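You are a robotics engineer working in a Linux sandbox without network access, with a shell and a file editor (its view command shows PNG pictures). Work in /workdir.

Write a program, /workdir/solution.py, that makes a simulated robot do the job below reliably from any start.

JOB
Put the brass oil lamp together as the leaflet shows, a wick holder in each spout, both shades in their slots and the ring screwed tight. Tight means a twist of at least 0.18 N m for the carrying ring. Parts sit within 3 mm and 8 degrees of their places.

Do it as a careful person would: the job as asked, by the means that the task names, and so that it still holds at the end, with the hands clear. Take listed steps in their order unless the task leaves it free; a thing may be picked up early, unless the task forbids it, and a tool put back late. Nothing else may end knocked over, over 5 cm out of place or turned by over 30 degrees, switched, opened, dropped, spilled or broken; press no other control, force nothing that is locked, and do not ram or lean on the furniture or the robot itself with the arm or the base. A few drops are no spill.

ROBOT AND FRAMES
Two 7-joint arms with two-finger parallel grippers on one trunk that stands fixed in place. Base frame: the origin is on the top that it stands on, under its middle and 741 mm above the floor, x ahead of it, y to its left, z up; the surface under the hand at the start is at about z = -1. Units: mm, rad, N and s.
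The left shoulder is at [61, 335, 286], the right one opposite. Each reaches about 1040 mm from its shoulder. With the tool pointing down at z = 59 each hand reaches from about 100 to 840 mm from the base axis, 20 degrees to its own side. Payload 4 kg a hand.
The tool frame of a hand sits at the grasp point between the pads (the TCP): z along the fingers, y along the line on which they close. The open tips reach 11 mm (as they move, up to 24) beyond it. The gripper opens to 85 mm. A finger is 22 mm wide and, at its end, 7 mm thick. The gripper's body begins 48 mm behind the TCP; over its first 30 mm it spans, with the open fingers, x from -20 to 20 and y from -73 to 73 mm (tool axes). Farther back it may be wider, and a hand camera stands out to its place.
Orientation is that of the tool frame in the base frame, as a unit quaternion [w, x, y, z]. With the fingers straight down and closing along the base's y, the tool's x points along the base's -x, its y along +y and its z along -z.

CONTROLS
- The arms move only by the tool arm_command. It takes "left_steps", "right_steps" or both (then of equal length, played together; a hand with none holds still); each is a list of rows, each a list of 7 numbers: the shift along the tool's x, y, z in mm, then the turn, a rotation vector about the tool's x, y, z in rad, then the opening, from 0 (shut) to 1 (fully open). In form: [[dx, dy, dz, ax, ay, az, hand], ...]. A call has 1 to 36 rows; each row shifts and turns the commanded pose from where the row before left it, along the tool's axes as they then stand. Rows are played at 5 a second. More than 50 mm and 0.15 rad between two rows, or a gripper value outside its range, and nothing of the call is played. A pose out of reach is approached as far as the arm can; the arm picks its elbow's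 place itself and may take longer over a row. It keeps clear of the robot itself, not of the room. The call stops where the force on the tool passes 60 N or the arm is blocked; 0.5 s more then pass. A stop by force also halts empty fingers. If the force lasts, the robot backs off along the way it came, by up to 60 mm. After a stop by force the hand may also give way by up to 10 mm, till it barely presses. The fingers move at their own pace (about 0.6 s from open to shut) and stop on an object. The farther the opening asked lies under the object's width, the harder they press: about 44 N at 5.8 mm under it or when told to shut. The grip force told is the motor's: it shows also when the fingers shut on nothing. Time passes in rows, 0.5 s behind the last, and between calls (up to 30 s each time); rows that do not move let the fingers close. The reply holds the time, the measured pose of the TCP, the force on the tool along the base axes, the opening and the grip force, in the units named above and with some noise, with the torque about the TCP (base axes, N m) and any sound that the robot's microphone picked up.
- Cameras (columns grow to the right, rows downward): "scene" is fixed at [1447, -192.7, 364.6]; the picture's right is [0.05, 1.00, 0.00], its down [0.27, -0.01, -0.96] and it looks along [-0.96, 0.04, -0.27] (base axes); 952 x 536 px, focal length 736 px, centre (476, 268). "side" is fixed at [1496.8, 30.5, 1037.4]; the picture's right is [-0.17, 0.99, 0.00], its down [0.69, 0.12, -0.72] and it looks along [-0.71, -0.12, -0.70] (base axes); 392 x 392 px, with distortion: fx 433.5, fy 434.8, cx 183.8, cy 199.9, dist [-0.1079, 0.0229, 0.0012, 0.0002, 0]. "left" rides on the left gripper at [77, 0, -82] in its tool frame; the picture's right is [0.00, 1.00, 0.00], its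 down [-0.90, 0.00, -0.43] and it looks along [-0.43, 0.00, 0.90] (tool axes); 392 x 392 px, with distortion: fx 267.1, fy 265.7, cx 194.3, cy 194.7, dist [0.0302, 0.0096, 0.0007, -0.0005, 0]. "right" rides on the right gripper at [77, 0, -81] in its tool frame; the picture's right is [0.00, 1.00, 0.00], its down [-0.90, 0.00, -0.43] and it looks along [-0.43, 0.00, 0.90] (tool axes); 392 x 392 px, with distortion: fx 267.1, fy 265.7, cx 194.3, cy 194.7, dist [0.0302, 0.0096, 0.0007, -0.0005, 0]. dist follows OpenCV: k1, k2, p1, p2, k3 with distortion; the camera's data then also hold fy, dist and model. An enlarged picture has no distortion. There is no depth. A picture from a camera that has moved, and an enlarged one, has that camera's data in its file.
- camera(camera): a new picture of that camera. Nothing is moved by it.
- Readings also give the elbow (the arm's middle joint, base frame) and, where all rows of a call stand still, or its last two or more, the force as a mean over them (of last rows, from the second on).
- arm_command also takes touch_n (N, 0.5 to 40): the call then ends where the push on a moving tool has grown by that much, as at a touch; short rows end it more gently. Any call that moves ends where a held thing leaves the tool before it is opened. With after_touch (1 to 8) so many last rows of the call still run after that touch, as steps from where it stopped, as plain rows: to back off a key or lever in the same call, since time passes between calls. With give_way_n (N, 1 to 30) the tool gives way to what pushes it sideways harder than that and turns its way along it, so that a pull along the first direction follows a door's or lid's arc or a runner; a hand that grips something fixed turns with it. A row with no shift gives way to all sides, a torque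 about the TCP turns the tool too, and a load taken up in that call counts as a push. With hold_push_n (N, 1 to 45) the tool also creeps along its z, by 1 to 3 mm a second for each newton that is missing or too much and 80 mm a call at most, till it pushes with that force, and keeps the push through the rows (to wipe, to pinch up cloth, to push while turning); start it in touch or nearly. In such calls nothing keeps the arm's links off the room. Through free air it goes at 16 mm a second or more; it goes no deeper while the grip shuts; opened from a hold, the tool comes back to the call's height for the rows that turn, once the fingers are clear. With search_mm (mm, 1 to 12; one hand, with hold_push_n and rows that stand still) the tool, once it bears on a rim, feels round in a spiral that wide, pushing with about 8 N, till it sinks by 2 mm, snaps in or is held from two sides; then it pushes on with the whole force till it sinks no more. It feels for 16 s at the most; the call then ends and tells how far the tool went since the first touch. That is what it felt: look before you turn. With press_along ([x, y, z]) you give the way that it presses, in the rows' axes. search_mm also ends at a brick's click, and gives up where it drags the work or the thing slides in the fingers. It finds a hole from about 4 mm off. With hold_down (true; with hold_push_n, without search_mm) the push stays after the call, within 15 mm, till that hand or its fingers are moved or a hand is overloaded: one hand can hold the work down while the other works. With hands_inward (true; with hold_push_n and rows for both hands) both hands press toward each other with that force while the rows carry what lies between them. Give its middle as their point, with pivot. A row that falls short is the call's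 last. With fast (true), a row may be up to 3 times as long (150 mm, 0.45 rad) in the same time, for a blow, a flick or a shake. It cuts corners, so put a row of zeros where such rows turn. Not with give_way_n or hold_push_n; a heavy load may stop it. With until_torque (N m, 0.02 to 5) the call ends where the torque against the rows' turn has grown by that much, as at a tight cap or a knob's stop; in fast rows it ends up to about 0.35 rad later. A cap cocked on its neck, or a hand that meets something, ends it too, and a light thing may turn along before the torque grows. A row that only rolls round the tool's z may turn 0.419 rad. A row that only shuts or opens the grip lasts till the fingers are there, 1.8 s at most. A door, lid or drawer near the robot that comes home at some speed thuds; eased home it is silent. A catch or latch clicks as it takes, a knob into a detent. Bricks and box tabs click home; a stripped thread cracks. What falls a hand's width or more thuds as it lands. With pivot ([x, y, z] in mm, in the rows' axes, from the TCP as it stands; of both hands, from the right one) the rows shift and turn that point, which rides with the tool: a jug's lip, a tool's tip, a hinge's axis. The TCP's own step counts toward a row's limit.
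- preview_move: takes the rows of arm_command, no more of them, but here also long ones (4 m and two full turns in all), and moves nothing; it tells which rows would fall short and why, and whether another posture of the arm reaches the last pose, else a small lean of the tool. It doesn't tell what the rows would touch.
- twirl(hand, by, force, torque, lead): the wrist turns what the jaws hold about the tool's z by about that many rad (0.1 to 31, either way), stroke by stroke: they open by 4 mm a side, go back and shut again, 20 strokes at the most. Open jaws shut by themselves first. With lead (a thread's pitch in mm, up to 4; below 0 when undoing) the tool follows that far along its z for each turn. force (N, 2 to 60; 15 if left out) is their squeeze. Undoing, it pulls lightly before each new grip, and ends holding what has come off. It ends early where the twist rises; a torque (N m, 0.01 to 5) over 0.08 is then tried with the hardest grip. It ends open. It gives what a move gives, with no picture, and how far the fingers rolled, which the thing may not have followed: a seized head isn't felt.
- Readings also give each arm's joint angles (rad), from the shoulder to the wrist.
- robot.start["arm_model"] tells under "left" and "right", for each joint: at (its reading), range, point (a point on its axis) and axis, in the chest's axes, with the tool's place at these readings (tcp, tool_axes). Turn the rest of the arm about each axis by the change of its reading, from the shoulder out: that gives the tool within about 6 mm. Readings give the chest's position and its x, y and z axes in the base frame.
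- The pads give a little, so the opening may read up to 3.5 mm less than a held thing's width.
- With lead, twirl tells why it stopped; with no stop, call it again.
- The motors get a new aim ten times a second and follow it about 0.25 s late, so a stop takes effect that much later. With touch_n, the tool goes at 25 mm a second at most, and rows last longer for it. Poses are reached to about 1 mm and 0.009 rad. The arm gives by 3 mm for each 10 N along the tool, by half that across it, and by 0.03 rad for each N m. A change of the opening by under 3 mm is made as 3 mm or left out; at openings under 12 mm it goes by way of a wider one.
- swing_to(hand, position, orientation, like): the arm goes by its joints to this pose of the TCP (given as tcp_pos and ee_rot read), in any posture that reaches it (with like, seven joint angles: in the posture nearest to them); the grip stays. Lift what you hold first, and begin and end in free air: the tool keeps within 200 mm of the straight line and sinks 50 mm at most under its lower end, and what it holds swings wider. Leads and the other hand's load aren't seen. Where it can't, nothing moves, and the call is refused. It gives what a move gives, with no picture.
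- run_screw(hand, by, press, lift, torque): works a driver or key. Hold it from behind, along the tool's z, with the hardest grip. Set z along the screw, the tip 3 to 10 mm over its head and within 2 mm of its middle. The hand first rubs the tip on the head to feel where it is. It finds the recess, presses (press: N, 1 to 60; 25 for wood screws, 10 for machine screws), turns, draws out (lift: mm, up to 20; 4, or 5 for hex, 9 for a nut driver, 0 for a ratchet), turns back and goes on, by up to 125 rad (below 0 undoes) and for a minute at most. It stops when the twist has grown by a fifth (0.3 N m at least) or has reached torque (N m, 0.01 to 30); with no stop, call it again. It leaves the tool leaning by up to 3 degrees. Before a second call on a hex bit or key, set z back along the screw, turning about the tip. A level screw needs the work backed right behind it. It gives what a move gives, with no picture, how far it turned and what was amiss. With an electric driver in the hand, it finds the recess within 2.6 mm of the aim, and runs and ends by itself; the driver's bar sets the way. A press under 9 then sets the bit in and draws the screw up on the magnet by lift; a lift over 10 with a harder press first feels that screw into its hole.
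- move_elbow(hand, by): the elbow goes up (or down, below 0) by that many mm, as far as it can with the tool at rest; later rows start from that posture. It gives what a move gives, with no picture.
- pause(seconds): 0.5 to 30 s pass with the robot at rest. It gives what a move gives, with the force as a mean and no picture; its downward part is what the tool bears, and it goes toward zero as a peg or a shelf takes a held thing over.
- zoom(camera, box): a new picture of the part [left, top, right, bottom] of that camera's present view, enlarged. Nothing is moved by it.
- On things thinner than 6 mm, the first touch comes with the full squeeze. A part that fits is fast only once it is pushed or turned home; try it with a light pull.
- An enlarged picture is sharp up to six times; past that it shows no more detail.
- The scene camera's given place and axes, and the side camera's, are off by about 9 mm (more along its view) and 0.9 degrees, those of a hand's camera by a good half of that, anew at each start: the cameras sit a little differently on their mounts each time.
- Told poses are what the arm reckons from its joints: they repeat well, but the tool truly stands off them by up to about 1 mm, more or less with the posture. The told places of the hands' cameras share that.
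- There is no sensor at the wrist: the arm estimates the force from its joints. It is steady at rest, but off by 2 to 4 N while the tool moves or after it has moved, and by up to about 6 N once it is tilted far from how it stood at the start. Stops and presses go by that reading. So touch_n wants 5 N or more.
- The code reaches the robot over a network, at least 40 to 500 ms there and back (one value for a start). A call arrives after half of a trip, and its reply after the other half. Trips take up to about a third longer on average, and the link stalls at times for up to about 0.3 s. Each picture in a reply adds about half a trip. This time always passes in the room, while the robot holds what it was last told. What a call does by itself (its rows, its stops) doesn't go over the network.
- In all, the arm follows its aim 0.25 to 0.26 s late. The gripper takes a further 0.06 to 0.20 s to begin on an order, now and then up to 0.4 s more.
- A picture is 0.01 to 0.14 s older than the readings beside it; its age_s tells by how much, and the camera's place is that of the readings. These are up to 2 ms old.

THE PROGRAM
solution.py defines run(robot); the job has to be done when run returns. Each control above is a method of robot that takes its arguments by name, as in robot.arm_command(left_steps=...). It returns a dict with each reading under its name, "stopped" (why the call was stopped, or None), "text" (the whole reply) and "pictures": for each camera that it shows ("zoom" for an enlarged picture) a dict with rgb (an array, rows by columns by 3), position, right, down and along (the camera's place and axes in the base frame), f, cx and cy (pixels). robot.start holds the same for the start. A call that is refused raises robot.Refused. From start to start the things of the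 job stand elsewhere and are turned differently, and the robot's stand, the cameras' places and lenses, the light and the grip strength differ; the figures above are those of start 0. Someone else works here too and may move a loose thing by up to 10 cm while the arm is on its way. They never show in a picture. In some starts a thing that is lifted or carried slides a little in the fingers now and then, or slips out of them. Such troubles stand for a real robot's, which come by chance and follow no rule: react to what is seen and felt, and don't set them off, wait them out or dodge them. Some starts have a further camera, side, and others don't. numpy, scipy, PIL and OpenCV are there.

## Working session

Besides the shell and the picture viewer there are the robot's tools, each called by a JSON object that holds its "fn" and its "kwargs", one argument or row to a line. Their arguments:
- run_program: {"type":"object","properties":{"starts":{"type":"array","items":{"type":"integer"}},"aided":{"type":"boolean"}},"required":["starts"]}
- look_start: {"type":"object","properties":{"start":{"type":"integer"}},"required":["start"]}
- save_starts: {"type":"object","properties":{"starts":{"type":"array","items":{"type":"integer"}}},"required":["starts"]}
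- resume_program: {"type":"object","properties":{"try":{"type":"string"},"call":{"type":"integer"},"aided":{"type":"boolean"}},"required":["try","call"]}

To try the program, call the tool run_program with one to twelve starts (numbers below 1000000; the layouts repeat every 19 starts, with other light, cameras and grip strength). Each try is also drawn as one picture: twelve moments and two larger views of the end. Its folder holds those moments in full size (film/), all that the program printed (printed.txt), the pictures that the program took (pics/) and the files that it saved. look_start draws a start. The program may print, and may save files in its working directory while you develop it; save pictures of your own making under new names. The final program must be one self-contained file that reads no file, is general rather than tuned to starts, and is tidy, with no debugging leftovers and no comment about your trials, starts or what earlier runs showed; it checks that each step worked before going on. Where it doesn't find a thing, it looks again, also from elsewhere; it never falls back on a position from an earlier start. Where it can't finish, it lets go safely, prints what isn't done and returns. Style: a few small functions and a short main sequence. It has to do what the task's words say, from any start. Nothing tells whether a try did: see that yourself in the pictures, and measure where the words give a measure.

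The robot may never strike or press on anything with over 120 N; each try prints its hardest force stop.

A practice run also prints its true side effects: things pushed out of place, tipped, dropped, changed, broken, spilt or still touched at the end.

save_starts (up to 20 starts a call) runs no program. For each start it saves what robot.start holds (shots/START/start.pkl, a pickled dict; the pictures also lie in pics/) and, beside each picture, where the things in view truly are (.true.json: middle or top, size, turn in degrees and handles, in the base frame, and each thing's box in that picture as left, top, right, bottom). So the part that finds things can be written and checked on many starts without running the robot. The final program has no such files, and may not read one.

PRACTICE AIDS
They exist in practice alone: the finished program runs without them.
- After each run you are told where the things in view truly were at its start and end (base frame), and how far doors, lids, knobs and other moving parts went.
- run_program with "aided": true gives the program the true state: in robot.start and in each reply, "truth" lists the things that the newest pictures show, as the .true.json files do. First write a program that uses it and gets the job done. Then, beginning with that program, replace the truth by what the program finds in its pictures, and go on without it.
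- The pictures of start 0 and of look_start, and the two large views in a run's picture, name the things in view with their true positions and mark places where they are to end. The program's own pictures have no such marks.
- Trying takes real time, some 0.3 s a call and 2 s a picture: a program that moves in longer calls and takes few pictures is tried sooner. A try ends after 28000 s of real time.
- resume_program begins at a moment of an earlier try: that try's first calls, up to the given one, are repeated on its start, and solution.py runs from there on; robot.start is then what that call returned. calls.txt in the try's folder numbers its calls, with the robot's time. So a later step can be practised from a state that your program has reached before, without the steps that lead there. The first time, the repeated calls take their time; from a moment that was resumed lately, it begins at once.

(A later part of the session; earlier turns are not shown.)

```bash
cd /workdir && cat src/4_bench.py
```

```text
# ---------------------------------------------------------------- what stands where

CELL = 5
CELLS = np.mgrid[-300:1100:CELL, -950:550:CELL, 0:1].transpose(1, 2, 3, 0)[:, :, 0].astype(float)
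LOOKOUTS = {"left": [(400, 100, 0, 20), (210, 190, 35, -5)],
            "right": [(330, -550, -40, 15), (650, -330, 0, 25), (450, -150, 0, 25), (210, -190, 0, -5)]}


class Bench:
    """The table, the loose parts on it, and the lamp as far as it is built; puzzles are places of unknown brass."""

    def __init__(self):
        self.table, self.loose, self.foot, self.fitted = -4.0, [], None, {}
        self.free, self.wood = np.zeros((2,) + CELLS.shape[:2], bool)
        self.failed_grasps, self.puzzles, self.bar_yaws = [], [], []

    @property
    def lamp(self):
        return [self.foot, *self.fitted.values()] if self.foot else []

    @property
    def open_seats(self):
        return [seat for seat in STEPS if seat not in self.fitted]

    def spare(self, kind):
        return [part for part in self.loose if part.kind.name == kind.name]

    def missing(self, kind):
        return kind.count - len(self.spare(kind)) - sum(part.kind is kind for part in self.lamp)

    def knows_all(self):
        return self.foot is not None and not any(map(self.missing, KINDS))

    def carrier(self, seat):
        return next(part for part in self.lamp if part.kind is seat.carrier)

    def goal(self, seat):
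        return self.carrier(seat).pose @ pose(seat.place)

    def lamp_kind(self):
        """The lamp as one thing to look for."""
        placed = [(part.kind.shape, inv(self.foot.pose) @ part.pose) for part in self.lamp] or [(FOOT.shape, pose())]
        shape = Shape([apply(T, piece) for shape, T in placed for piece in shape.pieces])
        return Kind("lamp", shape, [], period=180)

    def move_lamp(self, change):
        for part in self.lamp:
            part.pose = change @ part.pose

    def note(self, part, picture):
        """Takes in a part that was just seen, in place of what was believed before."""
        if part.kind in KINDS:
            self.loose = [old for old in self.loose if norm((old.middle - part.middle)[:2]) > 12] + [part]
            if self.missing(part.kind) < 0:
                self.loose.remove(self.spare(part.kind)[0])
        elif self.foot:
            self.move_lamp(nearest_twin(part, self.foot.pose) @ inv(self.foot.pose))
        else:
            self.foot = Part(FOOT, Fit(FOOT.shape, part.pose, [picture], (2, 2, 4, 0.01, 0.01, 5)).pose)
            self.table = self.foot.pose[2, 3]

    def study(self, picture):
        scene = Scene(picture, self.table)
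        self.loose = [part for part in self.loose if not scene.lacks(part)]
        scene.votes[scene.covered_by([part for part in self.loose if part.examined])] = 0
        for patch in scene.strangers(self.loose + self.lamp):
            for part in scene.parts_in(patch, KINDS + [self.lamp_kind()]):
                self.note(part, picture)

    def chart(self, scene):
        picture, colours = scene.picture, scene.picture.colours
        for layer, mask, height in ((self.free, colours.table, 0), (self.wood, colours.wood, WOOD_HEIGHT)):
            pixels = picture.project(CELLS + (self.table + height) * UP)
            layer |= picture.holds(pixels) & (sample(np.float32(mask & ~scene.hidden), pixels) > 0.5)

    def look_around(self, hand):
        """Takes an overview from where the hand is, and a closer picture of all that is new in it."""
        scene = Scene(hand.picture(), self.table)
        self.chart(scene)
        self.loose = [part for part in self.loose if not scene.lacks(part)]
        for patch in scene.strangers(self.loose + self.lamp):
            place = scene.place_of(patch, self.table + 15)
            if scene.covered_by(self.loose + self.lamp)[patch].mean() < 0.95 and norm(place) < 1100:
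                self.study(hand.picture(place, 125))
                unknown = patch & scene.picture.colours.brass & ~grown(scene.covered_by(self.loose + self.lamp), 2)
                places = [scene.place_of(rest, self.table + 15) for rest in patches(unknown, 90 * scene.scale ** 2)]
                self.puzzles += [place for place in places if self.is_in_sight(place, scene.picture.eye[:3, 3])]
        if self.knows_all():
            self.puzzles.clear()

    def is_in_sight(self, place, eye):
        """Whether the line of sight to a place passes the leaflet by."""
        points = self.fixtures()
        leaflet = cKDTree(points[points[:, 2] > self.table + WOOD_HEIGHT + 1])
        return leaflet.query(np.linspace(place, eye, 60))[0].min() > 20

    def fixtures(self):
        """Points on the wooden blocks, and on a box around the leaflet: the one large thing that is not the lamp."""
        top = np.zeros(self.free.shape, np.uint8)
        fill(top, [np.argwhere(opened(self.free, 3))[:, ::-1]])
        taken = (top > 0) & ~self.free
        tall = large(opened(taken, 40 / CELL), 25000 / CELL ** 2)
        blocks = grown(opened(taken & self.wood, 1), 2) & taken
        wall = CELLS[tall & grown(~tall, 1)][::2]
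        points = [CELLS[blocks] + WOOD_HEIGHT * UP, CELLS[::4, ::4][tall[::4, ::4]] + LEAFLET_HEIGHT * UP]
        return np.vstack(points + [wall + z * UP for z in range(LEAFLET_HEIGHT, 0, -25)]) + self.table * UP


def nearest_twin(part, like):
    """Of the poses that the part may as well be said to have, the one that is turned most like the given."""
    change = inv(part.pose) @ like
    spin = np.degrees(np.arctan2(change[1, 0] - change[0, 1], change[0, 0] + change[1, 1]))
    return part.pose @ turned("z", 180 * round(spin / 180) if part.kind.period == 180 else spin)


# ---------------------------------------------------------------- planning

LEAST_GAP, ROUTE_GAP, JAW_PLAY, LEAST_TILT, MOST_TILT = 1.5, 24, 13, -62, 72


def lowest(boxes, T):
    reach = np.minimum((boxes[:, 0:6:2] + boxes[:, 6:]) * T[2, :3], (boxes[:, 1:6:2] - boxes[:, 6:]) * T[2, :3])
    return T[2, 3] + (reach.sum(1) - boxes[:, 6]).min()


def gap(boxes, T, points):
    """The distance, up to 30, between the points and rounded boxes that are mirrored in y."""
    low, high, rounding = boxes[:, 0:6:2], boxes[:, 1:6:2], boxes[:, 6:]
    local = (points - T[:3, 3]) @ T[:3, :3]
    x, y, z = local.T
    np.abs(y, out=y)
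    (x0, _, z0), (x1, y1, z1) = low.min(0) - 30, high.max(0) + 30
    near = local[(y < y1) & (x > x0) & (x < x1) & (z > z0) & (z < z1), None]
    outside = np.maximum(np.maximum(low + rounding - near, near - high + rounding), 0)
    return (np.sqrt(np.einsum("pbk,pbk->pb", outside, outside)) - rounding.T).min(initial=30)


@dataclass(eq=False)
class Hold:
    """A hand's hold on a part; `tool` is the tool's pose in the part's frame."""
    kind: Kind
    tool: np.ndarray
    width: float
    cost: float = 0

    def is_on_shade_faces(self):
        return self.width == SHADE.grips[0].width


class Room:
    """All that a hand has to keep clear of."""

    def __init__(self, bench, without=None):
        parts = [apply(part.pose, part.kind.shape.skin(5)) for part in bench.loose + bench.lamp if part is not without]
        self.table, self.points = bench.table, np.vstack([bench.fixtures(), TRUNK.skin(10), *parts])
        self.tree = cKDTree(self.points)

    def clearance(self, hand, T, opening, load=None):
        boxes = hand_boxes(opening)
        elbow = hand.elbow_at(T)
        arm = np.linspace([hand.wrist_at(T), (hand.shoulder + elbow) / 2], elbow, 6)
        gaps = [gap(boxes, T, self.points), lowest(boxes[2:], T) - self.table - 4,
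                self.tree.query(arm, distance_upper_bound=90)[0].min() - 60]
        if load:
            gaps.append(gap(load.kind.shape.bounds, T @ inv(load.tool), self.points))
            gaps.append(lowest(load.kind.shape.bounds, T @ inv(load.tool)) - self.table)
        return min(gaps)

    def effort(self, hand, T, opening, depth=0):
        """How hard it is to take or leave a part with the tool at T; infinite where it cannot be done."""
        if not LEAST_TILT < angles_of(T)[1] < MOST_TILT:
            return np.inf
        hover, lifted, _ = approach(T)
        stops = [T, shifted(T, (depth + 15) * UP), shifted(T, depth / 2 * UP), (hover + lifted) / 2, hover]
        total = max(hand.strain(stop) for stop in (stops[0], stops[1], hover))
        total += 4 * max(self.table - lowest(hand_boxes(opening), T), 0) + 10 * abs(T[2, 1])
        for stop in stops:
            if total < np.inf:
                clearance = self.clearance(hand, stop, opening)
                total += 6 / clearance if clearance > LEAST_GAP else np.inf
        return total

    def obstruction(self, eye, part):
        """How far other things reach into the cone of sight from the eye to a part."""
        shares = np.linspace(0.12, 0.9, 30)
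        beside = self.tree.query(part.middle + shares[:, None] * (eye - part.middle))[0]
        return (min(part.kind.shape.radius, 30) * (1 - shares) + 3 - beside).max(initial=0)

    def routes(self, hand, start, end, opening, load=None, margin=ROUTE_GAP):
        """Clear ways between two tool poses that go no higher than they have to, the plainest first."""
        shares = np.linspace(0, 1, 31)[:, None]
        angles = Rotation.from_matrix([start[:3, :3], end[:3, :3]]).as_euler("ZYX", degrees=True)
        headings = [hand.bearing_at(T) + hand.twist_at(T) for T in (start, end)]
        turn, ahead = headings[1] - headings[0], (end - start)[:3, 3] * [1, 1, 0]
        turn = wrapped(turn) if abs(wrapped(turn)) < 30 else turn
        aside = np.cross(UP, ahead) / max(norm(ahead), 1) * np.sin(np.pi * shares)
        at_start, at_end = (self.clearance(hand, T, opening, load) - 0.5 for T in (start, end))
        gaps = np.minimum(np.minimum(at_start + 80 * shares, at_end + 80 * shares[::-1]), margin)[:, 0]
        for bulge, swing in itertools.product((0, 100, -100, 200, -200), (turn, turn - np.copysign(360, turn))):
            if abs(swing) <= max(abs(turn), 270):
                turns = turned("ZYX", angles[0] + shares * [swing, *wrapped(angles[1] - angles[0])[1:]])
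                way = pose(start[:3, 3] + shares * ahead + bulge * aside) @ turns
                way[1:, 2, 3] = min(start[2, 3], end[2, 3]) if load else np.linspace(start, end, 31)[1:, 2, 3]
                way[-1] = end
                if self.lift_clear(hand, way, gaps, opening, load):
                    yield [*way[::3], end]

    def lift_clear(self, hand, way, gaps, opening, load):
        """Lifts the poses of a way, without dips, until each has its gap; tells whether that could be done."""
        def is_clear(T, least):
            in_reach = hand.strain(T) < np.inf or hand.strain(way[0]) > 8
            return in_reach and self.clearance(hand, T, opening, load) >= least

        for T, least in zip(way[1:-1], gaps[1:-1]):
            while not is_clear(T, least):
                T[2, 3] += 20
                if T[2, 3] > SAFE_HEIGHT + 40:
                    return False
        heights = ndimage.maximum_filter1d(way[:, 2, 3], 5)
        way[:, 2, 3] = np.minimum(np.maximum.accumulate(heights), np.maximum.accumulate(heights[::-1])[::-1])
        way[:, 2, 3] = np.interp(range(len(way)), range(0, len(way), 3), way[::3, 2, 3])
        return all(is_clear(T, min(least, 12)) for T, least in zip(way[1:-1], gaps[1:-1]))


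def approach(T):
    """The way in to a part: from behind, along the fingers, and last straight down."""
    lifted = shifted(T, 15 * UP)
    return [lifted @ pose((0, 0, -60)), lifted, T]


def deepest_hold(room, part, grip, tilt):
    """The hold that has the part as deep in the fingers as the table, its neighbours and its seat allow, if any."""
    plumb, turn = (turned("x", grip.roll) @ attitude(grip.heading, angle) for angle in (0, tilt))
    aim = plumb if grip.roll else turn
    twin = min(part.kind.twins(part.pose), key=lambda T: abs((T @ aim)[2, 1]) + (T @ aim)[2, 2])
    slant, snug, wide = angles_of(twin @ turn)[1], hand_boxes(grip.width + 3), hand_boxes(grip.width + JAW_PLAY)
    if not (LEAST_TILT < slant < MOST_TILT and is_level(part.kind, twin @ turn)):
        return None
    keep_off = np.vstack([part.kind.shape.skin(5)] + [SPOUT_RIM] * (part.kind is WICK and not grip.roll))
    around = room.points[[] if part.is_upright() else room.tree.query_ball_point(part.middle, 70)]
    for bite, corner in itertools.product(np.arange(grip.bite, grip.least_bite - 0.1, -0.5), (1, 0.5, 0, -0.5)):
        touch = (corner * np.clip(slant / 30, -1, 1) * min(bite - 11, 0), 0, tip_depth(grip.width) - bite)
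        tool = pose(grip.height * UP) @ turn @ inv(pose(touch))
        if (lowest(snug, twin @ tool) > room.table + grip.tip_gap and gap(snug, tool, keep_off) > 0
                and gap(wide, twin @ tool, around) > LEAST_GAP):
            return Hold(part.kind, tool, grip.width, abs(tilt - grip.tilt) / 10 + (grip.bite - bite) / 10 + grip.cost)
    return None


def holds(room, part):
    """The holds that a part allows as it rests."""
    def is_worth_trying(grip, tilt):
        if part.is_upright():
            return tilt >= -20 and (tilt % 10 == 0 or abs(tilt - grip.tilt) <= 10)
        return tilt % 15 == 0 or not grip.roll

    tries = itertools.product(part.kind.grips, range(-180, 180, 5))
    return filter(None, (deepest_hold(room, part, grip, tilt) for grip, tilt in tries if is_worth_trying(grip, tilt)))


def is_level(kind, T):
    """Whether both fingers of a tool at T are low enough for that kind of part."""
    return abs(T[2, 1]) < {BEAM_ON_EDGE: 0.8, SHADE: 0.65}.get(kind, 0.27)


def stations(room, hand, hold, poses, depth=0):
    """The few easiest of these poses of a part, well apart, as (effort, pose) pairs."""
    chosen = []
    rated = [(room.effort(hand, T @ hold.tool, hold.width + JAW_PLAY, depth), T) for T in poses
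             if is_level(hold.kind, T @ hold.tool) and lowest(hand_boxes(hold.width), T @ hold.tool) > room.table - 2]
    for effort, T in sorted(rated, key=first):
        if effort < np.inf and all(angle_between(T, other) > 25 for _, other in chosen):
            chosen.append((effort, T))
    return chosen[:5]


@dataclass(eq=False)
class Plan:
    """How a hand brings a part from one pose to another: onto a seat, or else onto the table."""
    hand: Hand
    hold: Hold
    part: Part
    start: np.ndarray
    goal: np.ndarray
    seat: Seat
    cost: float

    @property
    def grasp(self):
        return self.start @ self.hold.tool


def plans(bench, hands, part, goals, seat=None, surcharge=0):
    """Ways to bring a part to one of the goals in one hold; the ring's seat needs a hold that can spin it."""
    def drawbacks(hand, T):
        failures = sum(norm((T - old)[:3, 3]) < 15 and angle_between(T, old) < 20 for old in bench.failed_grasps)
        hidden = room.obstruction((approach(T)[0] @ hand.mount)[:3, 3], part)
        return 4 * failures + hidden + angle_between(hand.at, T) / 240

    room, found = Room(bench, without=part), []
    for hold, hand in itertools.product(holds(room, part), hands):
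        cannot_spin = seat and part.kind is RING and lean_of(hold.tool) < 179
        if cannot_spin or not any(is_level(part.kind, goal @ hold.tool) for goal in goals):
            continue
        starts = stations(room, hand, hold, part.kind.twins(part.pose))
        ends = stations(room, hand, hold, goals, seat.depth if seat else 0) if starts else []
        for taking, start in starts:
            cost = surcharge + hold.cost + taking + drawbacks(hand, start @ hold.tool)
            found += [Plan(hand, hold, part, start, goal, seat, cost + leaving + angle_between(start, goal) / 120)
                      for leaving, goal in ends]
    return found


def free_spots(bench, hands, part):
    """Roomy places on the table that both hands can reach, the best first."""
    free = bench.free.copy()
    for other in bench.loose + bench.lamp[:1]:
        free &= norm((CELLS - other.middle)[..., :2], axis=2) > min(other.kind.shape.radius, 100)
    space = ndimage.distance_transform_edt(free)[::4, ::4] * CELL
    rated, spots = [], []
    for spot, around in zip(CELLS[::4, ::4].reshape(-1, 3), space.ravel()):
        if around > part.kind.shape.radius + 5 and spot[0] > 150:
            strain = sum(min(hand.strain(shifted(attitude(0, 0), spot + 100 * UP)), 8) for hand in hands)
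            rated.append((strain + 200 / around + norm(spot - part.middle) / 200, spot))
    for _, spot in sorted(rated, key=first):
        if all(norm(spot - other) > 70 for other in spots):
            spots.append(spot)
    return spots[:5]


def resting_poses(bench, kind, turn, spot):
    """The poses of a part that is so turned on a spot of the table, facing all ways."""
    resting = Part(kind, turn).moved_to(np.zeros(3)).set_on(bench.table)
    return pose(spot) @ turned("z", np.arange(0, 360, 15)[:, None]) @ resting.pose


def plans_to_stand(bench, hands, part, spots):
    """Ways to stand a part upright on one of the spots; one that is on its edge is leaned past its balance."""
    turn = pose()
    if part.is_on_edge():
        facing = np.degrees(np.arctan2(part.pose[0, 1], part.pose[1, 1]))
        turn = turned("zx", [facing, 25 if part.kind is SHADE else 52]) @ part.pose
    elif part.kind is SHADE:
        return []
    return [plan for spot in spots for plan in plans(bench, hands, part, resting_poses(bench, part.kind, turn, spot))]


def plans_to_fit(bench, hands, part, seat):
    return plans(bench, hands, part, seat.kind.twins(bench.goal(seat)), seat) if part.kind is seat.kind else []


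def plans_to_lay(bench, hands, part, spots, seat):
    """Ways to lay a part down anew, such that it is easy to fit or to stand up from there."""
    rated = []
    for spot in spots:
        for T in resting_poses(bench, part.kind, turned("x", part.kind.leans[1]), spot)[::2]:
            laid = Part(part.kind, T)
            onward = plans_to_fit(bench, hands, laid, seat) + plans_to_stand(bench, hands, laid, [spot])
            rated.append((min((plan.cost for plan in onward), default=50), T))
    return [plan for cost, T in sorted(rated, key=first)[:20]
            for plan in plans(bench, hands, part, part.kind.twins(T), surcharge=cost - min(map(first, rated)))]


def choices(bench, hands, seat):
    """Lists of plans that help to fill a seat, the most direct first."""
    spare = bench.spare(seat.kind)
    for part in spare:
        yield plans_to_fit(bench, hands, part, seat)
    neighbours = [(norm(part.middle - spare[0].middle) - part.kind.shape.radius, part)
                  for part in bench.loose if part not in spare]
    for part in spare + [part for distance, part in sorted(neighbours, key=first) if distance < 70]:
        spots = free_spots(bench, hands, part)
        yield plans_to_stand(bench, hands, part, spots)
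        if not part.is_upright() and len(part.kind.leans) > 1:
            yield plans_to_lay(bench, hands, part, spots, seat)
```

```bash
cd /workdir && sed -n 1,290p src/5_job.py
```

```text
# ---------------------------------------------------------------- moving about

def travel(bench, hand, end):
    room = Room(bench)
    ways = (way for margin in (ROUTE_GAP, 10)
            for way in room.routes(hand, hand.at, end, hand.opening, hand.load, margin))
    way = next((way for way in ways if hand.can_go(*way)), None)
    if not way:
        raise Setback(f"the {hand.side} hand finds no way")
    hand.follow(way)


def ease(bench, hand):
    """Takes the arm a little away from its limits."""
    def clearance(T):
        return room.clearance(hand, T, hand.opening, hand.load)

    room, start = Room(bench), hand.at
    steps = start @ pose(RANDOM.normal(0, 25, (100, 3))) @ turned("y", RANDOM.normal(0, 10, (100, 1)))
    for T in sorted(steps, key=lambda T: min(hand.strain(T), 20) + abs(angles_of(T)[1]) / 10 - T[2, 3] / 50):
        if min(clearance(T), clearance((start + T) / 2)) >= min(clearance(start), 10) and hand.can_go(T):
            hand.go(T, stride=15)
            break
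    hand.raise_elbow()


def rise(bench, hand):
    """Takes the hand up above all things; as far as the arm needs, also more upright and toward its resting place."""
    for _ in range(6):
        start, (heading, tilt) = hand.at, angles_of(hand.at)
        for inward, upright in sorted(itertools.product((0, 0.15, 0.3, 0.6, 1), (0, 0.5, 1)), key=sum):
            x, y, _ = start[:3, 3] + inward * (hand.rest - start)[:3, 3]
            end = shifted(attitude(heading, tilt * (1 - upright)), (x, y, SAFE_HEIGHT - 20))
            if not hand.is_up() and hand.strain(end) < np.inf:
                with contextlib.suppress(Setback):
                    travel(bench, hand, end)
        if hand.is_up():
            return
        ease(bench, hand)
    raise Setback(f"the {hand.side} hand is boxed in")


def park(bench, hand):
    if not hand.is_parked():
        rise(bench, hand)
        if not hand.swing(hand.rest):
            travel(bench, hand, hand.rest)


def wake(hand):
    """Brings a hand to its resting place and calibrates its camera."""
    for inward in (0, 40, 80):
        top = shifted(hand.at, (-inward, 0, SAFE_HEIGHT - hand.at[2, 3]))
        if hand.can_go(top) and hand.go(top):
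            break
    if not hand.swing(hand.rest):
        hand.move(hand.rest)
    for spin in (25, -50, 25):
        if hand.calibrate():
            break
        hand.move(hand.at @ turned("z", spin))


def survey(bench, hands, scatter):
    """Looks over the whole table; with scatter, from other places than the last time."""
    for hand, other in (hands, hands[::-1]):
        park(bench, other)
        park(bench, hand)
        hand.opening = FULL_OPENING
        for lookout in LOOKOUTS[hand.side]:
            x, y, heading, tilt = lookout + scatter * RANDOM.uniform(-1, 1, 4) * [50, 100, 30, 5]
            with contextlib.suppress(Setback):
                hand.move(shifted(attitude(heading, tilt), (x, y, SAFE_HEIGHT)))
                bench.look_around(hand)


def feel_table(bench, hands):
    """Measures the table's height by a light touch on a free spot."""
    spots = free_spots(bench, hands, Part(BALL, bench.foot.pose))
    for (other, hand), spot in itertools.product((hands, hands[::-1]), spots):
        above = shifted(attitude(0, 0), spot + (bench.table + tip_depth(0) + 10) * UP)
        with contextlib.suppress(Setback):
            park(bench, other)
            hand.set_opening(0)
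            travel(bench, hand, above)
            hand.go(shifted(above, -20 * UP), stride=1, touch_n=7)
            error = hand.at[2, 3] - tip_depth(0) - bench.table
            hand.move(shifted(above, 60 * UP))
            if abs(error) < 7:
                bench.table += error
                bench.loose = [part.set_on(bench.table) for part in bench.loose]
                bench.move_lamp(pose(error * UP))
                return


def viewpoints(bench, hand, place):
    """Takes the open hand to one spot after another around a place, and yields at each."""
    for spot in circle(130, SAFE_HEIGHT - 20, 7)[[0, 2, 4, 6, 1, 3, 5]] + place * [1, 1, 0]:
        try:
            travel(bench, hand, shifted(attitude(hand.bearing_at(pose(spot)), 15), spot))
        except Setback:
            continue
        hand.set_opening(FULL_OPENING)
        yield


def look_down(bench, hand):
    """Looks at the table around the hand; from more than one side if a part is not to be seen."""
    place = hand.at[:3, 3]
    rise(bench, hand)
    hand.set_opening(FULL_OPENING)
    for _ in itertools.chain([None], itertools.islice(viewpoints(bench, hand, place), 3)):
        bench.look_around(hand)
        if bench.knows_all():
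            break


def examine(bench, hands, kind, place):
    """Looks at a place from several sides to find how a part lies there, which one picture may not tell."""
    above = shifted(attitude(0, 0), place + 300 * UP)
    hand, other = sorted(hands, key=lambda hand: hand.strain(above) + hand.is_parked())
    believed = [part for part in bench.loose if norm(part.middle - place) < 20]
    park(bench, other)
    scenes = []
    for _ in itertools.islice(viewpoints(bench, hand, place), 3):
        picture = hand.picture(place, kind.shape.radius + 45)
        picture.screens += [part.solid for part in bench.loose + bench.lamp if part not in believed]
        scenes.append(Scene(picture, bench.table))
    match, found = locate(kind, scenes, place, [part.pose for part in believed]) if len(scenes) > 1 else (0, None)
    if match > 0.6:
        bench.loose = [part for part in bench.loose if part not in believed]
        bench.loose.append(replace(found.plain().settled(bench.table), examined=True))


def pose_in_seat(bench, hand, seat):
    """How the seat's part stands, if the camera sees it in its place, give or take its own and its carrier's play."""
    part, axis = bench.fitted[seat], bench.foot.pose
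    picture = hand.picture(part.middle, min(part.kind.shape.radius, 70) + 20)
    picture.screens += [other.solid for other in bench.lamp if other is not part]
    seen, whole = (len(outline(picture, *part.solid, screens)[0]) for screens in (picture.screens, []))
    guesses = [axis @ turned("z", play) @ inv(axis) @ part.pose for play in (0, 0, 0, -3, 3, -6, 6)]
    guesses += [part.pose @ turned("x", lean) for lean in (-6, -6, 6, 6) if part.kind is SHADE]
    fit = best_of(Fit(part.kind.shape, guess, [picture], (1.5, 1.5, 1, 2, 2, 3)) for guess in guesses)
    is_there = (seen > max(0.3 * whole, 25) and fit.quality > 0.65
                and lean_of(fit.pose) < 10 and norm(apply(fit.pose - fit.guess, part.kind.shape.middle)) < 5
                and (part.kind is not WICK or picture.cotton_at(fit.pose) > 0.5))
    return fit.pose if is_there else None


def sits(bench, hand, seat):
    """Whether the camera, from where it is, sees the seat's part in its place; a shade has to show its face."""
    eye = apply(inv(bench.goal(seat)), (hand.at @ hand.mount)[:3, 3])
    return (seat.kind is not SHADE or abs(eye[1]) > 0.2 * norm(eye)) and pose_in_seat(bench, hand, seat) is not None


def inspect(bench, hand, seats):
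    """Looks at these seats, if need be from all around, and counts just those as done whose parts are seen there."""
    for seat in seats:
        bench.fitted.setdefault(seat, Part(seat.kind, bench.goal(seat)))
    for _ in itertools.chain([None], viewpoints(bench, hand, bench.foot.middle)):
        seats = [seat for seat in seats if not sits(bench, hand, seat)]
        if not seats:
            break
    for seat in seats:
        del bench.fitted[seat]


# ---------------------------------------------------------------- taking and placing

def way_in(bench, plan):
    """The way to the part, if the arm can play that and all the rest of the plan."""
    hand, hold, opening = plan.hand, plan.hold, plan.hold.width + JAW_PLAY
    taking, leaving = approach(plan.grasp), approach(plan.goal @ hold.tool)
    above = shifted(leaving[2], (plan.seat.depth + 15 if plan.seat else 20) * UP)
    ways = itertools.islice(Room(bench).routes(hand, hand.at, taking[0], opening), 3)
    way = next((way for way in ways if hand.can_go(*way, *taking[1:])), None)
    carries = itertools.islice(Room(bench, plan.part).routes(hand, taking[0], above, hold.width, hold), 3)
    if way and any(hand.can_go(*way, taking[2], *carry, *leaving[::-1]) for carry in carries):
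        return way
    return None


def set_out(bench, hands, options):
    """Brings a hand before the part by the easiest of the plans that works, and gives that plan, if any."""
    options = sorted(options, key=lambda plan: plan.cost)
    for _ in range(min(len(options), 30)):
        plan = options.pop(0)
        hand = plan.hand
        park(bench, hands[hand is hands[0]])
        way = way_in(bench, plan)
        if not way and not hand.is_parked():
            park(bench, hand)
            way = way_in(bench, plan)
        if way:
            bench.failed_grasps.append(plan.grasp)
            hand.opening = plan.hold.width + JAW_PLAY
            hand.follow(way)
            return plan
        options.sort(key=lambda other: other.hand is hand and angle_between(other.grasp, plan.grasp) < 14)
    return None


def is_holding(hand):
    return hand.load is not None and abs(hand.reading("grip_width") - hand.load.width) < min(3, hand.load.width / 2)


def take(bench, plan):
    """Looks at the part once more, grips it and lifts it."""
    hand, hold, part = plan.hand, plan.hold, plan.part
    picture = hand.picture(part.middle, part.kind.shape.radius + 45)
    bench.study(picture)
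    seen = [other for other in bench.spare(part.kind) if norm(other.middle - part.middle) < 15]
    if not seen:
        raise Setback(f"the {part.kind.name} is no longer there")
    match, part = Scene(picture, bench.table).judge(seen[0].settled(bench.table))
    bench.loose.remove(seen[0])
    if match < (0.35 if part.kind is SHADE else 0.55) or angle_between(nearest_twin(part, plan.start), plan.start) > 15:
        raise Setback(f"the {part.kind.name} is not as it was")
    plan.start = nearest_twin(part, plan.start)
    hover, lifted, grasp = approach(plan.grasp)
    hand.move(hover, (hover + lifted) / 2, stride=20)
    if not (hand.can_go(grasp) and hand.go(lifted, grasp, stride=5, touch_n=8)):
        if norm((hand.at - grasp)[:3, 3]) > 3:
            bench.loose.append(part)
            hand.move(hover, stride=15)
            raise Setback(f"the hand did not get to the {part.kind.name}")
        hand.go(shifted(hand.at, 1.5 * UP))
    hand.set_opening(0)
    hand.load, hold.tool = hold, inv(plan.start) @ hand.at
    if is_holding(hand):
        hand.go(shifted(hand.at, 15 * UP), hover, stride=12)
    elif part.kind is BEAM and 10 < hand.reading("grip_width") < 14:
        bench.loose.append(Part(BEAM_ON_EDGE, plan.start))
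    if not is_holding(hand):
        raise Setback(f"the {part.kind.name} is not in the hand")
    bench.failed_grasps.pop()


def let_go(hand):
    """Opens the hand and draws it back."""
    hand.release(JAW_PLAY)
    hover, lifted, _ = approach(hand.at)
    hand.move(lifted, hover, stride=15)


def held_part(hand):
    return Part(hand.load.kind, hand.at @ inv(hand.load.tool))


def track_shade(hand):
    """Measures how far a shade has slid between the pads; seen edge on, it shows only a step at each corner."""
    picture, shade = hand.picture(held_part(hand).middle, 50), inv(hand.load.tool)
    shade[1, 3] = 0
    slides = np.mgrid[-4:4:0.25, 0:1, -25:25:0.25].reshape(3, -1).T
    corners = apply(hand.at @ shade, LEAF_CORNERS * [np.sign(shade[0, 0]), 1, 1] + slides[:, None])
    steps = norm(np.gradient(cv2.GaussianBlur(picture.tones, (0, 0), 2), axis=0), axis=2)
    scores = np.sqrt(sample(steps, picture.project(corners))).sum(1)
    hand.load.tool = inv(shade @ pose(slides[np.argmax(scores - 0.05 * slides[:, 0] ** 2 - 0.015 * abs(slides[:, 2]))]))


def look_in_hand(bench, hand):
    """Measures how the part sits in the fingers."""
    if not is_holding(hand):
        raise Setback(f"the {hand.load.kind.name} has slipped out")
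    if hand.load.is_on_shade_faces():
        track_shade(hand)
        return
    part, axes = held_part(hand), hand.at[:3, :3]
    picture = hand.picture(part.middle, min(part.kind.shape.radius, 55) + 10)
    picture.screens += [other.solid for other in bench.lamp]
    steady = best_of(Fit(*part.solid, [picture], (1.5, 1, 0.7, 0.5, 0.5, 0.5), axes) for _ in range(2))
    slid = best_of(Fit(part.kind.shape, shifted(part.pose, -sag * UP), [picture], (4, 1, 4, 2, 6, 2), axes)
                   for sag in (0, 0, 0, 0, 7, 14, 21))
    fit = slid if slid.quality > steady.quality + 0.06 else steady
    if fit.quality > 0.55:
        hand.load.tool = inv(nearest_twin(Part(part.kind, fit.pose), part.pose)) @ hand.at


def peeking_pose(bench, hand, seat, goal):
    """A tool pose near the seat from which the camera sees the held part and, past it, where it has to go in."""
    room, hold, grip = Room(bench), hand.load, fingers(hand.load.width)
    above = shifted(goal, (seat.depth + 15) * UP) @ hold.tool
    heights = (0, ROD_SHOULDER - ROD_TOP) if seat.carrier is FOOT else (0,)
    mouth = goal[:3, 3] + np.vstack([circle(10, seat.depth + height, 12) for height in heights])
    rated = []
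    for back, side, up in itertools.product(range(0, 70, 12), (0, -15, 15, -30, 30), (0, 10, 25, 40)):
        T = shifted(above, apply(turned("z", angles_of(above)[0]), (-back, side, up)))
        part, eye = Part(hold.kind, T @ inv(hold.tool)), (T @ hand.mount)[:3, 3]
```

```bash
cd /workdir && sed -n 290,560p src/5_job.py
```

```text
        part, eye = Part(hold.kind, T @ inv(hold.tool)), (T @ hand.mount)[:3, 3]
        hidden = np.any([shape.hides(at, mouth, eye) for shape, at in (part.solid, (grip, T))], axis=0)
        poor_sight = 300 * hidden.mean() + 5 * room.obstruction(eye, part)
        rated.append((poor_sight + norm([back, side]) + abs(up - 10) + hand.strain(T), T))
    clear = (T for _, T in sorted(rated, key=first) if room.clearance(hand, T, hold.width, hold) > 5)
    return next(clear, above)


def look_at_seat(bench, hand, seat):
    """Measures where the part that carries the seat stands now."""
    carrier = bench.carrier(seat)
    picture = hand.picture(apply(bench.goal(seat), (seat.depth - 8) * UP), 25 if seat.carrier is FOOT else 45)
    picture.screens += [part.solid for part in [held_part(hand)] + bench.lamp if part is not carrier]
    if seat.carrier is FOOT:
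        turn_known = any(part.kind is BEAM for part in bench.lamp)
        yaws, play = ((0, 0, 0, -3, 3), 2) if turn_known else ((0, 0, *range(0, 180, 15)), 6)
        fit = best_of(Fit(ROD, carrier.pose @ turned("z", yaw), [picture], (2, 2, 0.3, 0.2, 0.2, play)) for yaw in yaws)
    else:
        fit = best_of(Fit(*carrier.solid, [picture], (2, 2, 0.3, 0.3, 0.3, 4)) for _ in range(5))
    if fit.quality < 0.5:
        raise Setback("the lamp is not where it was")
    found = nearest_twin(Part(carrier.kind, fit.pose), carrier.pose)
    mouth, yaw = apply(found, seat.place + seat.depth * UP), yaw_of(found)
    if seat.carrier is FOOT:  # the bar is too small for one look to tell its turn well
        bench.bar_yaws.append(yaw)
        yaw += np.median([off for off in wrapped(np.array(bench.bar_yaws[-5:]) - yaw) if abs(off) < 8])
    found = turned("z", yaw)
    found[:3, 3] = [*(mouth - apply(found, seat.place))[:2], carrier.pose[2, 3]]
    beyond_play = angle_between(found, carrier.pose) > 7
    bench.move_lamp(found @ inv(carrier.pose) if beyond_play else pose((found - carrier.pose)[:3, 3]))
    carrier.pose = found


def line_up(bench, hand, seat, like):
    """Brings the held part just above its seat, and gives the pose that it is to end in."""
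    goal = nearest_twin(Part(seat.kind, bench.goal(seat)), like)
    travel(bench, hand, peeking_pose(bench, hand, seat, goal))
    look_in_hand(bench, hand)
    look_at_seat(bench, hand, seat)
    goal = nearest_twin(Part(seat.kind, bench.goal(seat)), held_part(hand).pose)
    hand.settle(shifted(goal, (seat.depth + 6) * UP) @ hand.load.tool)
    return goal


def lower(hand, height, stride):
    """Lowers the held part straight to a height; tells whether it got there without a touch."""
    drop = held_part(hand).pose[2, 3] - height
    return drop < 0.5 or hand.go(shifted(hand.at, -drop * UP), stride=stride, touch_n=7)


def slide_home(hand, seat, goal, spiral):
    """Lowers the part onto its seat, feeling for the way where it catches; tells whether it got there."""
    bottom = goal[2, 3]
    stages = [(bottom + max(seat.depth - 22, 7), 2), (bottom + 7, 5), (bottom + seat.release, 1.5)]
    for _ in range(5):
        all(lower(hand, height, stride) for height, stride in stages)
        if hand.load.is_on_shade_faces():
            track_shade(hand)
        caught_at = held_part(hand).pose[2, 3]
        if caught_at < bottom + seat.leeway or not is_holding(hand):
            return is_holding(hand)
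        hand.stay(2, search_mm=spiral, hold_push_n=10, press_along=(-hand.at[2, :3]).tolist())
        if held_part(hand).pose[2, 3] > caught_at - 1.5:
            break
    return False


def straighten(bench, hand, seat, grasp):
    """Pinches a shade that leans in its slot, so that it stands upright."""
    hover, lifted, _ = approach(grasp)
    for _ in range(3):
        found = pose_in_seat(bench, hand, seat)
        if found is None or lean_of(found) < 3:
            break
        hand.set_opening(28)
        hand.move(lifted, grasp, stride=10, touch_n=8)
        hand.set_opening(0)
        hand.go(shifted(hand.at, -3 * UP), stride=1, touch_n=6)
        hand.set_opening(28)
        hand.move(lifted, hover, stride=15)


def put_down(bench, hand, goal):
    """Stands the held part on the table."""
    travel(bench, hand, shifted(goal, 20 * UP) @ hand.load.tool)
    look_in_hand(bench, hand)
    hand.move(shifted(goal, 8 * UP) @ hand.load.tool, stride=10)
    lower(hand, goal[2, 3] - 3, 1.5)
    bench.loose.append(Part(hand.load.kind, goal))
    let_go(hand)


def tip_over(bench, hand, goal):
    """Leans a part that stood on its edge so far on the table that it falls flat as the fingers draw back."""
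    travel(bench, hand, shifted(goal, 20 * UP) @ hand.load.tool)
    lower(hand, goal[2, 3] - 3, 1.5)
    hand.release(4)
    hand.move(hand.at @ pose((0, 0, -70)), stride=6)
    look_down(bench, hand)


def unload(bench, hand):
    """Frees the hand, leaving what it still holds on the table."""
    if is_holding(hand):
        kind, spots = hand.load.kind, free_spots(bench, [hand], held_part(hand))
        for lean, spot in itertools.product(kind.leans[:2], spots):
            goals = [twin for T in resting_poses(bench, kind, turned("x", lean), spot)
                     for twin in kind.twins(T)[:24 if lean else 1]]
            for _, goal in stations(Room(bench), hand, hand.load, goals) if is_holding(hand) else []:
                if is_holding(hand):
                    with contextlib.suppress(Setback):
                        put_down(bench, hand, goal)
    if hand.load and not is_holding(hand):
        hand.release(JAW_PLAY)


# ---------------------------------------------------------------- the ring

TIGHT = 0.27


def release_twist(hand):
    """Opens the hand, and gives the twist that it had on the ring until then."""
    hand.stay(2)
    twisting = hand.reading("moment")[2]
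    hand.opening = 55
    hand.stay(6)
    return twisting - hand.reading("moment")[2]


def screw_tight(hand):
    """Turns the ring, which sits on the thread, by half turns; tells whether the twist shows that it is tight."""
    axis = hand.at[:3, 3] - 2 * UP
    for stroke in range(24):
        before = hand.at
        if hand.roll(hand.twist_at(before) + 95, hold_push_n=6 if stroke < 12 else 20, until_torque=0.33):
            axis[:2] = (before + hand.at)[:2, 3] / 2
        else:
            hand.roll(10)
        if release_twist(hand) > TIGHT:
            return True
        if hand.twist_at(hand.at) < -70:
            hand.roll(-180)
        hand.go(shifted(attitude(angles_of(hand.at)[0], 0), axis))
        hand.set_opening(0)
        if not is_holding(hand):
            break
    return False


# ---------------------------------------------------------------- the job

def fit_part(bench, plan):
    """Brings the held part to its seat and makes sure that it sits there."""
    hand, seat = plan.hand, plan.seat
    for spiral in (2, 3.5, 5):
        goal = line_up(bench, hand, seat, plan.goal)
        if slide_home(hand, seat, goal, spiral) or not is_holding(hand):
            break
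        hand.move(shifted(hand.at, (goal[2, 3] + seat.depth + 15 - held_part(hand).pose[2, 3]) * UP), stride=10)
    else:
        raise Setback(f"the {seat.kind.name} does not go home")
    tight = seat.kind is RING and is_holding(hand) and screw_tight(hand)
    bench.fitted[seat] = Part(seat.kind, pose(goal[:3, 3], held_part(hand).pose[:3, :3]) if tight else goal)
    by_faces, grasp = hand.load.is_on_shade_faces(), hand.at
    let_go(hand)
    if by_faces:
        straighten(bench, hand, seat, grasp)
    if seat.kind is not RING:
        inspect(bench, hand, [seat])
    elif not tight:
        del bench.fitted[seat]
    if seat not in bench.fitted:
        raise Setback(f"the {seat.kind.name} does not sit in its place")


def advance(bench, hands, seat):
    """Fits a part to the seat if one can be brought there; else moves one, or its neighbour, to a better place."""
    for part in bench.spare(seat.kind):
        if not part.examined and (part.kind is SHADE or part.kind is not RING and not part.is_upright()):
            examine(bench, hands, part.kind, part.middle)
    tries = (set_out(bench, hands, [plan for plan in options if plan.cost < limit])
             for limit, lists in zip((30, np.inf), itertools.tee(choices(bench, hands, seat))) for options in lists)
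    plan = next(filter(None, tries), None)
    if not plan:
        raise Setback(f"the {seat.kind.name} cannot be taken where it is")
    take(bench, plan)
    if plan.seat:
        fit_part(bench, plan)
    elif Part(plan.part.kind, plan.goal).is_on_edge():
        tip_over(bench, plan.hand, plan.goal)
    else:
        put_down(bench, plan.hand, plan.goal)
    plan.hand.raise_elbow()


def recover(bench, hands):
    """Frees the hand that was at work, takes it up and looks how things stand now."""
    for hand in hands:
        with contextlib.suppress(Setback):
            unload(bench, hand)
        with contextlib.suppress(Setback):
            rise(bench, hand)
            if not hand.load and not hand.is_parked():
                look_down(bench, hand)


def work_on(bench, hands, seat, afresh):
    """One attempt at a step, or a new look over the table; then a check of what may have fallen off the lamp."""
    if any(hand.load for hand in hands):
        raise Setback("a hand is not free")
    doubtful = []
    while bench.puzzles and not bench.spare(seat.kind):
        place = bench.puzzles.pop()
        if all(norm(place - other) > 30 for other in bench.puzzles + [part.middle for part in bench.loose]):
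            examine(bench, hands, seat.kind, place)
    if afresh or not bench.spare(seat.kind):
        survey(bench, hands, scatter=1)
        doubtful = [seat] if bench.missing(seat.kind) and seat.kind is not RING else []
    else:
        advance(bench, hands, seat)
    if not bench.open_seats or any(hand.heard_fall for hand in hands):
        hands[0].heard_fall = hands[1].heard_fall = False
        doubtful += [seat for seat in bench.fitted if seat.carrier is not FOOT]
    inspect(bench, min(hands, key=Hand.is_parked), doubtful)


def prepare(bench, hands):
    """Calibrates the cameras, finds the parts and measures the table."""
    for hand in hands:
        wake(hand)
    for scatter in (0, 1, 1):
        if not bench.knows_all():
            survey(bench, hands, scatter)
    if not bench.foot:
        raise Setback("the lamp's foot is nowhere to be seen")
    feel_table(bench, hands)


def assemble(bench, hands):
    """Works on the first step that is not done, until all are or one has failed too often."""
    attempts = collections.Counter()
    while bench.open_seats and attempts[bench.open_seats[0]] < 20:
        seat = bench.open_seats[0]
        attempts[seat] += 1
        try:
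            work_on(bench, hands, seat, afresh=attempts[seat] % 4 == 0)
        except Setback as setback:
            print(f"Setback: {setback}.")
            recover(bench, hands)


def run(robot):
    hands, bench = [Hand(robot, "left"), Hand(robot, "right")], Bench()
    try:
        prepare(bench, hands)
        assemble(bench, hands)
        for hand in hands:
            park(bench, hand)
    except Setback as setback:
        print(f"Stopped: {setback}.")
    undone = ", ".join(seat.kind.name for seat in bench.open_seats)
    print(f"Not fitted: {undone}." if undone else "The lamp is put together.")
```

```bash
cd /workdir && ls runs | grep 031; for r in runs/031_*; do echo $r; grep -i "in hand moved" $r/out.txt | grep -i shade | cut -c1-170 | head -8; done; cat dev.py | head -150
```

```text
031_start34
031_start39
031_start40
031_start42
031_start60
031_start61
031_start65
031_start8
runs/031_start34
runs/031_start39
runs/031_start40
runs/031_start42
runs/031_start60
runs/031_start61
runs/031_start65
runs/031_start8


import pickle, time, builtins, traceback
import warnings; warnings.simplefilter("ignore")
np.set_printoptions(precision=2, suppress=True, linewidth=200)
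LOG, T0 = [], time.time()
def print(*a):
    with open('out.txt', 'a') as f: builtins.print(*a, file=f)
    if str(a[0]).startswith(('Setback', 'Stopped', 'Not fitted', 'The lamp')): builtins.print(*a)
def show(T): return f"{T[:3,3]} {Rotation.from_matrix(T[:3,:3]).as_euler('ZYX',degrees=True)}"
_picture = Hand.picture
def picture(self, *a, **k):
    p = _picture(self, *a, **k); p.n = len(LOG)
    LOG.append(dict(png=cv2.imencode('.png', p.rgb.astype(np.uint8))[1], f=p.f, cx=p.centre[0]+.5, cy=p.centre[1]+.5, eye=p.eye, at=self.at, side=self.side,
                    w=float(self.reading('grip_width')), q=self.reading('joint angles'), tag=traceback.extract_stack()[-2].name, t=self.reply['t'], fits=[], truth=self.robot.truth))
    return p
Hand.picture = picture
class Spy:
    def __init__(s, robot): s.robot, s.start, s.Refused, s.n, s.truth = robot, robot.start, robot.Refused, 0, None
    def __getattr__(s, name):
        def call(**k):
            s.n += 1
            try: r = getattr(s.robot, name)(**k)
            except s.Refused as e: print(f'#{s.n}', name, 'REFUSED', str(e)[:200]); raise
            if name == 'zoom': s.truth = r.get('truth')
            elif name == 'preview_move':
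                if 'every row is in reach' not in r['text']: print(f'#{s.n} preview', len(list(k.values())[0]), r['text'][:230].replace('\n', ' '))
            else:
                h = k.get('hand') or ('left' if 'left_steps' in k else 'right')
                ex = [l[:260] for l in r['text'].split('\n') if not l.startswith(('t:', 'left_', 'right_', 'chest', 'hardest', 'stops so')) and 'joints allow' not in l]
                T = pose(r[h+'_tcp_pos'], Rotation.from_quat(np.roll(r[h+'_ee_rot'], -1)).as_matrix())
                who = [f.name for f in traceback.extract_stack()[:-1] if f.name not in ('play', 'go', 'move')][-1]
                print(f'#{s.n} t{r["t"]}', who, h[0], show(T), 'w', r[h+'_grip_width'], 'F', r[h+'_ft_force'], 'Mz', r[h+'_moment'][2], 'q', np.round(r[h+'_joint angles'], 1), *ex)
            return r
        return call
_run = run
def run(robot):
    try: _run(Spy(robot))
    except Exception: print(traceback.format_exc()); builtins.print(traceback.format_exc()[-150:])
    finally:
        pickle.dump(LOG, open('log.pkl', 'wb')); print('real', round(time.time()-T0), 'cpu', round(time.process_time()))
_Fit = Fit.__init__
def _fit(self, shape, guess, pictures, *a, **k):
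    _Fit(self, shape, guess, pictures, *a, **k)
    name = next((n for n, v in globals().items() if v is shape or isinstance(v, Kind) and v.shape is shape), None)
    if hasattr(pictures[0], 'n'): LOG[pictures[0].n]['fits'].append((name, self.pose, self.quality, guess))
Fit.__init__ = _fit
def safe(f, *a):
    try: return f and f(*a)
    except Exception as e: print('   hook error', repr(e))
def hook(name, before=None, after=None):
    f = globals()[name]
    def g(*a, **k):
        s = safe(before, *a)
        try: r = f(*a, **k)
        except Setback as e: print('   !!', name, e); raise
        safe(after, r, s, *a)
        return r
    globals()[name] = g
def nearest_truth(hand, part):
    mid = apply(part.pose, part.kind.shape.bounds[0, 4:6].mean() * UP)
    ts = [t for t in hand.robot.truth or [] if part.kind.name in t['name']]
    if not ts: return ''
    t = min(ts, key=lambda t: norm(mid - t['centre']))
    return f"err {mid - t['centre']} true yaw {t['yaw']} tilt {t['tilt']}"
def quals(): return f"pic {len(LOG)-1} q {np.array([f[2] for f in LOG[-1]['fits']][-14:])}"
hook('survey', after=lambda r, s, b, h, *a: print('   table', round(b.table, 1), 'foot', b.foot and show(b.foot.pose), 'puzzles', np.round(b.puzzles).tolist(), 'missing', [k.name for k in KINDS if b.missing(k)], [(p.kind.name[:5], *p.middle[:2].round().astype(int).tolist(), round(lean_of(p.pose))) for p in b.loose]))
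hook('advance', before=lambda b, h, seat: print('==', seat.kind.name, show(b.spare(seat.kind)[0].pose), 'cpu', round(time.process_time()), 'call', h[0].robot.n))
hook('examine', after=lambda r, s, b, h, k, p: print('   examined', k.name, p, b.loose[-1].examined and show(b.loose[-1].pose), nearest_truth(h[0], b.loose[-1]), 'pic', len(LOG) - 1))
hook('locate', after=lambda r, s, k, sc, *a: print('   located', len(sc), round(r[0], 2), show(r[1].pose)))
hook('pose_in_seat', after=lambda r, s, b, h, seat: print('   sits', seat.kind.name, r is not None, show(inv(b.fitted[seat].pose) @ max(LOG[-1]['fits'], key=lambda f: f[2])[1]), nearest_truth(h, b.fitted[seat]), quals()))
hook('feel_table', before=lambda b, h: b.table, after=lambda r, s, b, h: print('   felt table', round(s, 1), '->', round(b.table, 1)))
hook('release_twist', after=lambda r, s, h: print('   twist', round(r, 2)))
hook('screw_tight', after=lambda r, s, h: print('   tight', r))
hook('set_out', before=lambda b, h, o: print('   plans', len(o)), after=lambda r, s, *a: r and print('   plan', r.part.kind.name, 'fit' if r.seat else 'aside', round(r.cost), r.hand.side, 'take', angles_of(r.start @ r.hold.tool), 'leave', angles_of(r.goal @ r.hold.tool), 'w', r.hold.width, inv(r.hold.tool)[:3, 3]))
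hook('take', after=lambda r, s, b, plan: print('   took', show(plan.start), nearest_truth(plan.hand, Part(plan.part.kind, plan.start)), quals()))
def _inhand(r, s, b, hand):
    m = hand.load.kind.shape.middle; A, B = inv(s), inv(hand.load.tool)
    print('   in hand moved', apply(B, m) - apply(A, m), Rotation.from_matrix(B[:3, :3] @ A[:3, :3].T).as_rotvec(degrees=True), nearest_truth(hand, held_part(hand)), quals())
hook('look_in_hand', before=lambda b, hand: hand.load.tool, after=_inhand)
hook('look_at_seat', before=lambda b, h, seat: b.goal(seat), after=lambda r, s, b, h, seat: print('   seat', show(b.goal(seat)), 'moved', (b.goal(seat) - s)[:2, 3], round(angle_between(s, b.goal(seat)), 1), nearest_truth(h, b.carrier(seat)), quals()))
hook('slide_home', after=lambda r, s, hand, seat, goal, sp: print('   home', r, (held_part(hand).pose - goal)[:3, 3]))
hook('track_shade', before=lambda hand: hand.load.tool, after=lambda r, s, hand: _inhand(r, s, None, hand))
```

```bash
cd /workdir && for r in runs/031_*; do echo $r; awk '/^== /{k=$2" "$3} /in hand moved/ && k ~ /^shade \[/ {print}' $r/out.txt | cut -c1-130 | uniq | head -8; done
```

```text
runs/031_start34
   in hand moved [ 0.   -0.41 -0.  ] [ 0. -0. -0.] err [ 0.66 -0.98  1.33] true yaw 142.0 tilt 1 pic 123 q []
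   in hand moved [-0.25  0.    0.25] [ 0.  0. -0.] err [ 0.01 -0.64  0.68] true yaw 142.0 tilt 1 pic 125 q []
   in hand moved [ 0.5   0.79 -0.25] [ 0. -0.  0.] err [ 1.09 -0.23  0.75] true yaw 142.0 tilt 0 pic 129 q []
   in hand moved [-0.25 -0.    0.25] [ 0. -0.  0.] err [ 0.34 -0.09  0.7 ] true yaw 142.0 tilt 0 pic 131 q []
runs/031_start39
   in hand moved [ 0.5  -0.73 -0.25] [ 0. -0.  0.] err [-0.49  0.6  -0.17] true yaw 91.0 tilt 0 pic 131 q []
   in hand moved [-0. -0.  0.] [ 0. -0.  0.] err [0.17 0.7  0.23] true yaw 91.0 tilt 0 pic 133 q []
   in hand moved [ 0.25 -0.22 -0.5 ] [ 0. -0.  0.] err [-0.37 -1.34  0.82] true yaw 91.0 tilt 0 pic 137 q []
   in hand moved [ 0.25  0.   -0.25] [0. 0. 0.] err [-0.02 -1.04  0.96] true yaw 91.0 tilt 1 pic 139 q []
runs/031_start40
   in hand moved [-0.   -0.03 -0.5 ] [ 0.  0. -0.] err [1.   0.4  0.14] true yaw -151.0 tilt 0 pic 92 q []
   in hand moved [ 0. -0.  0.] [ 0.  0. -0.] err [0.23 0.66 0.84] true yaw -151.0 tilt 0 pic 94 q []
   in hand moved [-0.   -0.05 -0.25] [-0. -0.  0.] err [ 0.44 -0.25  0.84] true yaw -150.0 tilt 0 pic 98 q []
   in hand moved [ 0.25  0.   -0.5 ] [-0. -0.  0.] err [ 0.7  -0.03  1.24] true yaw -150.0 tilt 0 pic 100 q []
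runs/031_start42
runs/031_start60
   in hand moved [-0.25  0.52  0.  ] [0. 0. 0.] err [-0.08  1.18  0.36] true yaw -108.0 tilt 0 pic 109 q []
   in hand moved [ 0.  0. -0.] [ 0. -0. -0.] err [0.47 0.8  0.06] true yaw -108.0 tilt 0 pic 111 q []
   in hand moved [ 0.75 -0.75  0.  ] [-0. -0.  0.] err [0.79 0.74 0.02] true yaw -109.0 tilt 0 pic 115 q []
   in hand moved [ 0.25 -0.   -0.25] [-0. -0.  0.] err [0.14 0.82 1.17] true yaw -108.0 tilt 0 pic 117 q []
runs/031_start61
   in hand moved [-0.03 -0.06  5.  ] [ 0.  0. -0.] err [0.72 0.47 1.16] true yaw 24.0 tilt 1 pic 104 q []
   in hand moved [-0.25 -0.01  0.5 ] [ 0.  0. -0.] err [1.02 0.4  1.36] true yaw 23.0 tilt 1 pic 106 q []
   in hand moved [-0.01  0.71  2.25] [-0.  0. -0.] err [1.63 0.49 0.53] true yaw -157.0 tilt 1 pic 111 q []
   in hand moved [ 0.25  0.02 -0.5 ] [-0.  0. -0.] err [1.25 0.02 1.43] true yaw -157.0 tilt 1 pic 113 q []
runs/031_start65
   in hand moved [-0.   -0.04  0.75] [ 0.  0. -0.] err [ 1.08  0.24 -0.09] true yaw 32.0 tilt 1 pic 146 q []
   in hand moved [ 0.   -0.   -0.25] [ 0.  0. -0.] err [ 0.89 -0.23  0.26] true yaw 31.0 tilt 1 pic 148 q []
   in hand moved [ 0.25  0.05 -0.25] [0. 0. 0.] err [0.94 0.35 1.06] true yaw 31.0 tilt 0 pic 152 q []
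   in hand moved [-0. -0.  0.] [0. 0. 0.] err [0.7  0.23 0.36] true yaw 31.0 tilt 0 pic 154 q []
runs/031_start8
   in hand moved [0.25 1.1  0.25] [-0.  0. -0.] err [1.19 0.22 0.78] true yaw 33.0 tilt 1 pic 109 q []
   in hand moved [ 0. -0. -0.] [-0.  0. -0.] err [ 1.08  0.08 -0.22] true yaw 33.0 tilt 1 pic 111 q []
   in hand moved [ 0.26 -0.01  5.  ] [ 0. -0.  0.] err [0.97 0.46 0.06] true yaw 33.0 tilt 1 pic 115 q []
   in hand moved [ 0.25 -0.02 -0.5 ] [ 0. -0.  0.] err [1.12 0.96 0.76] true yaw 32.0 tilt 1 pic 117 q []
```

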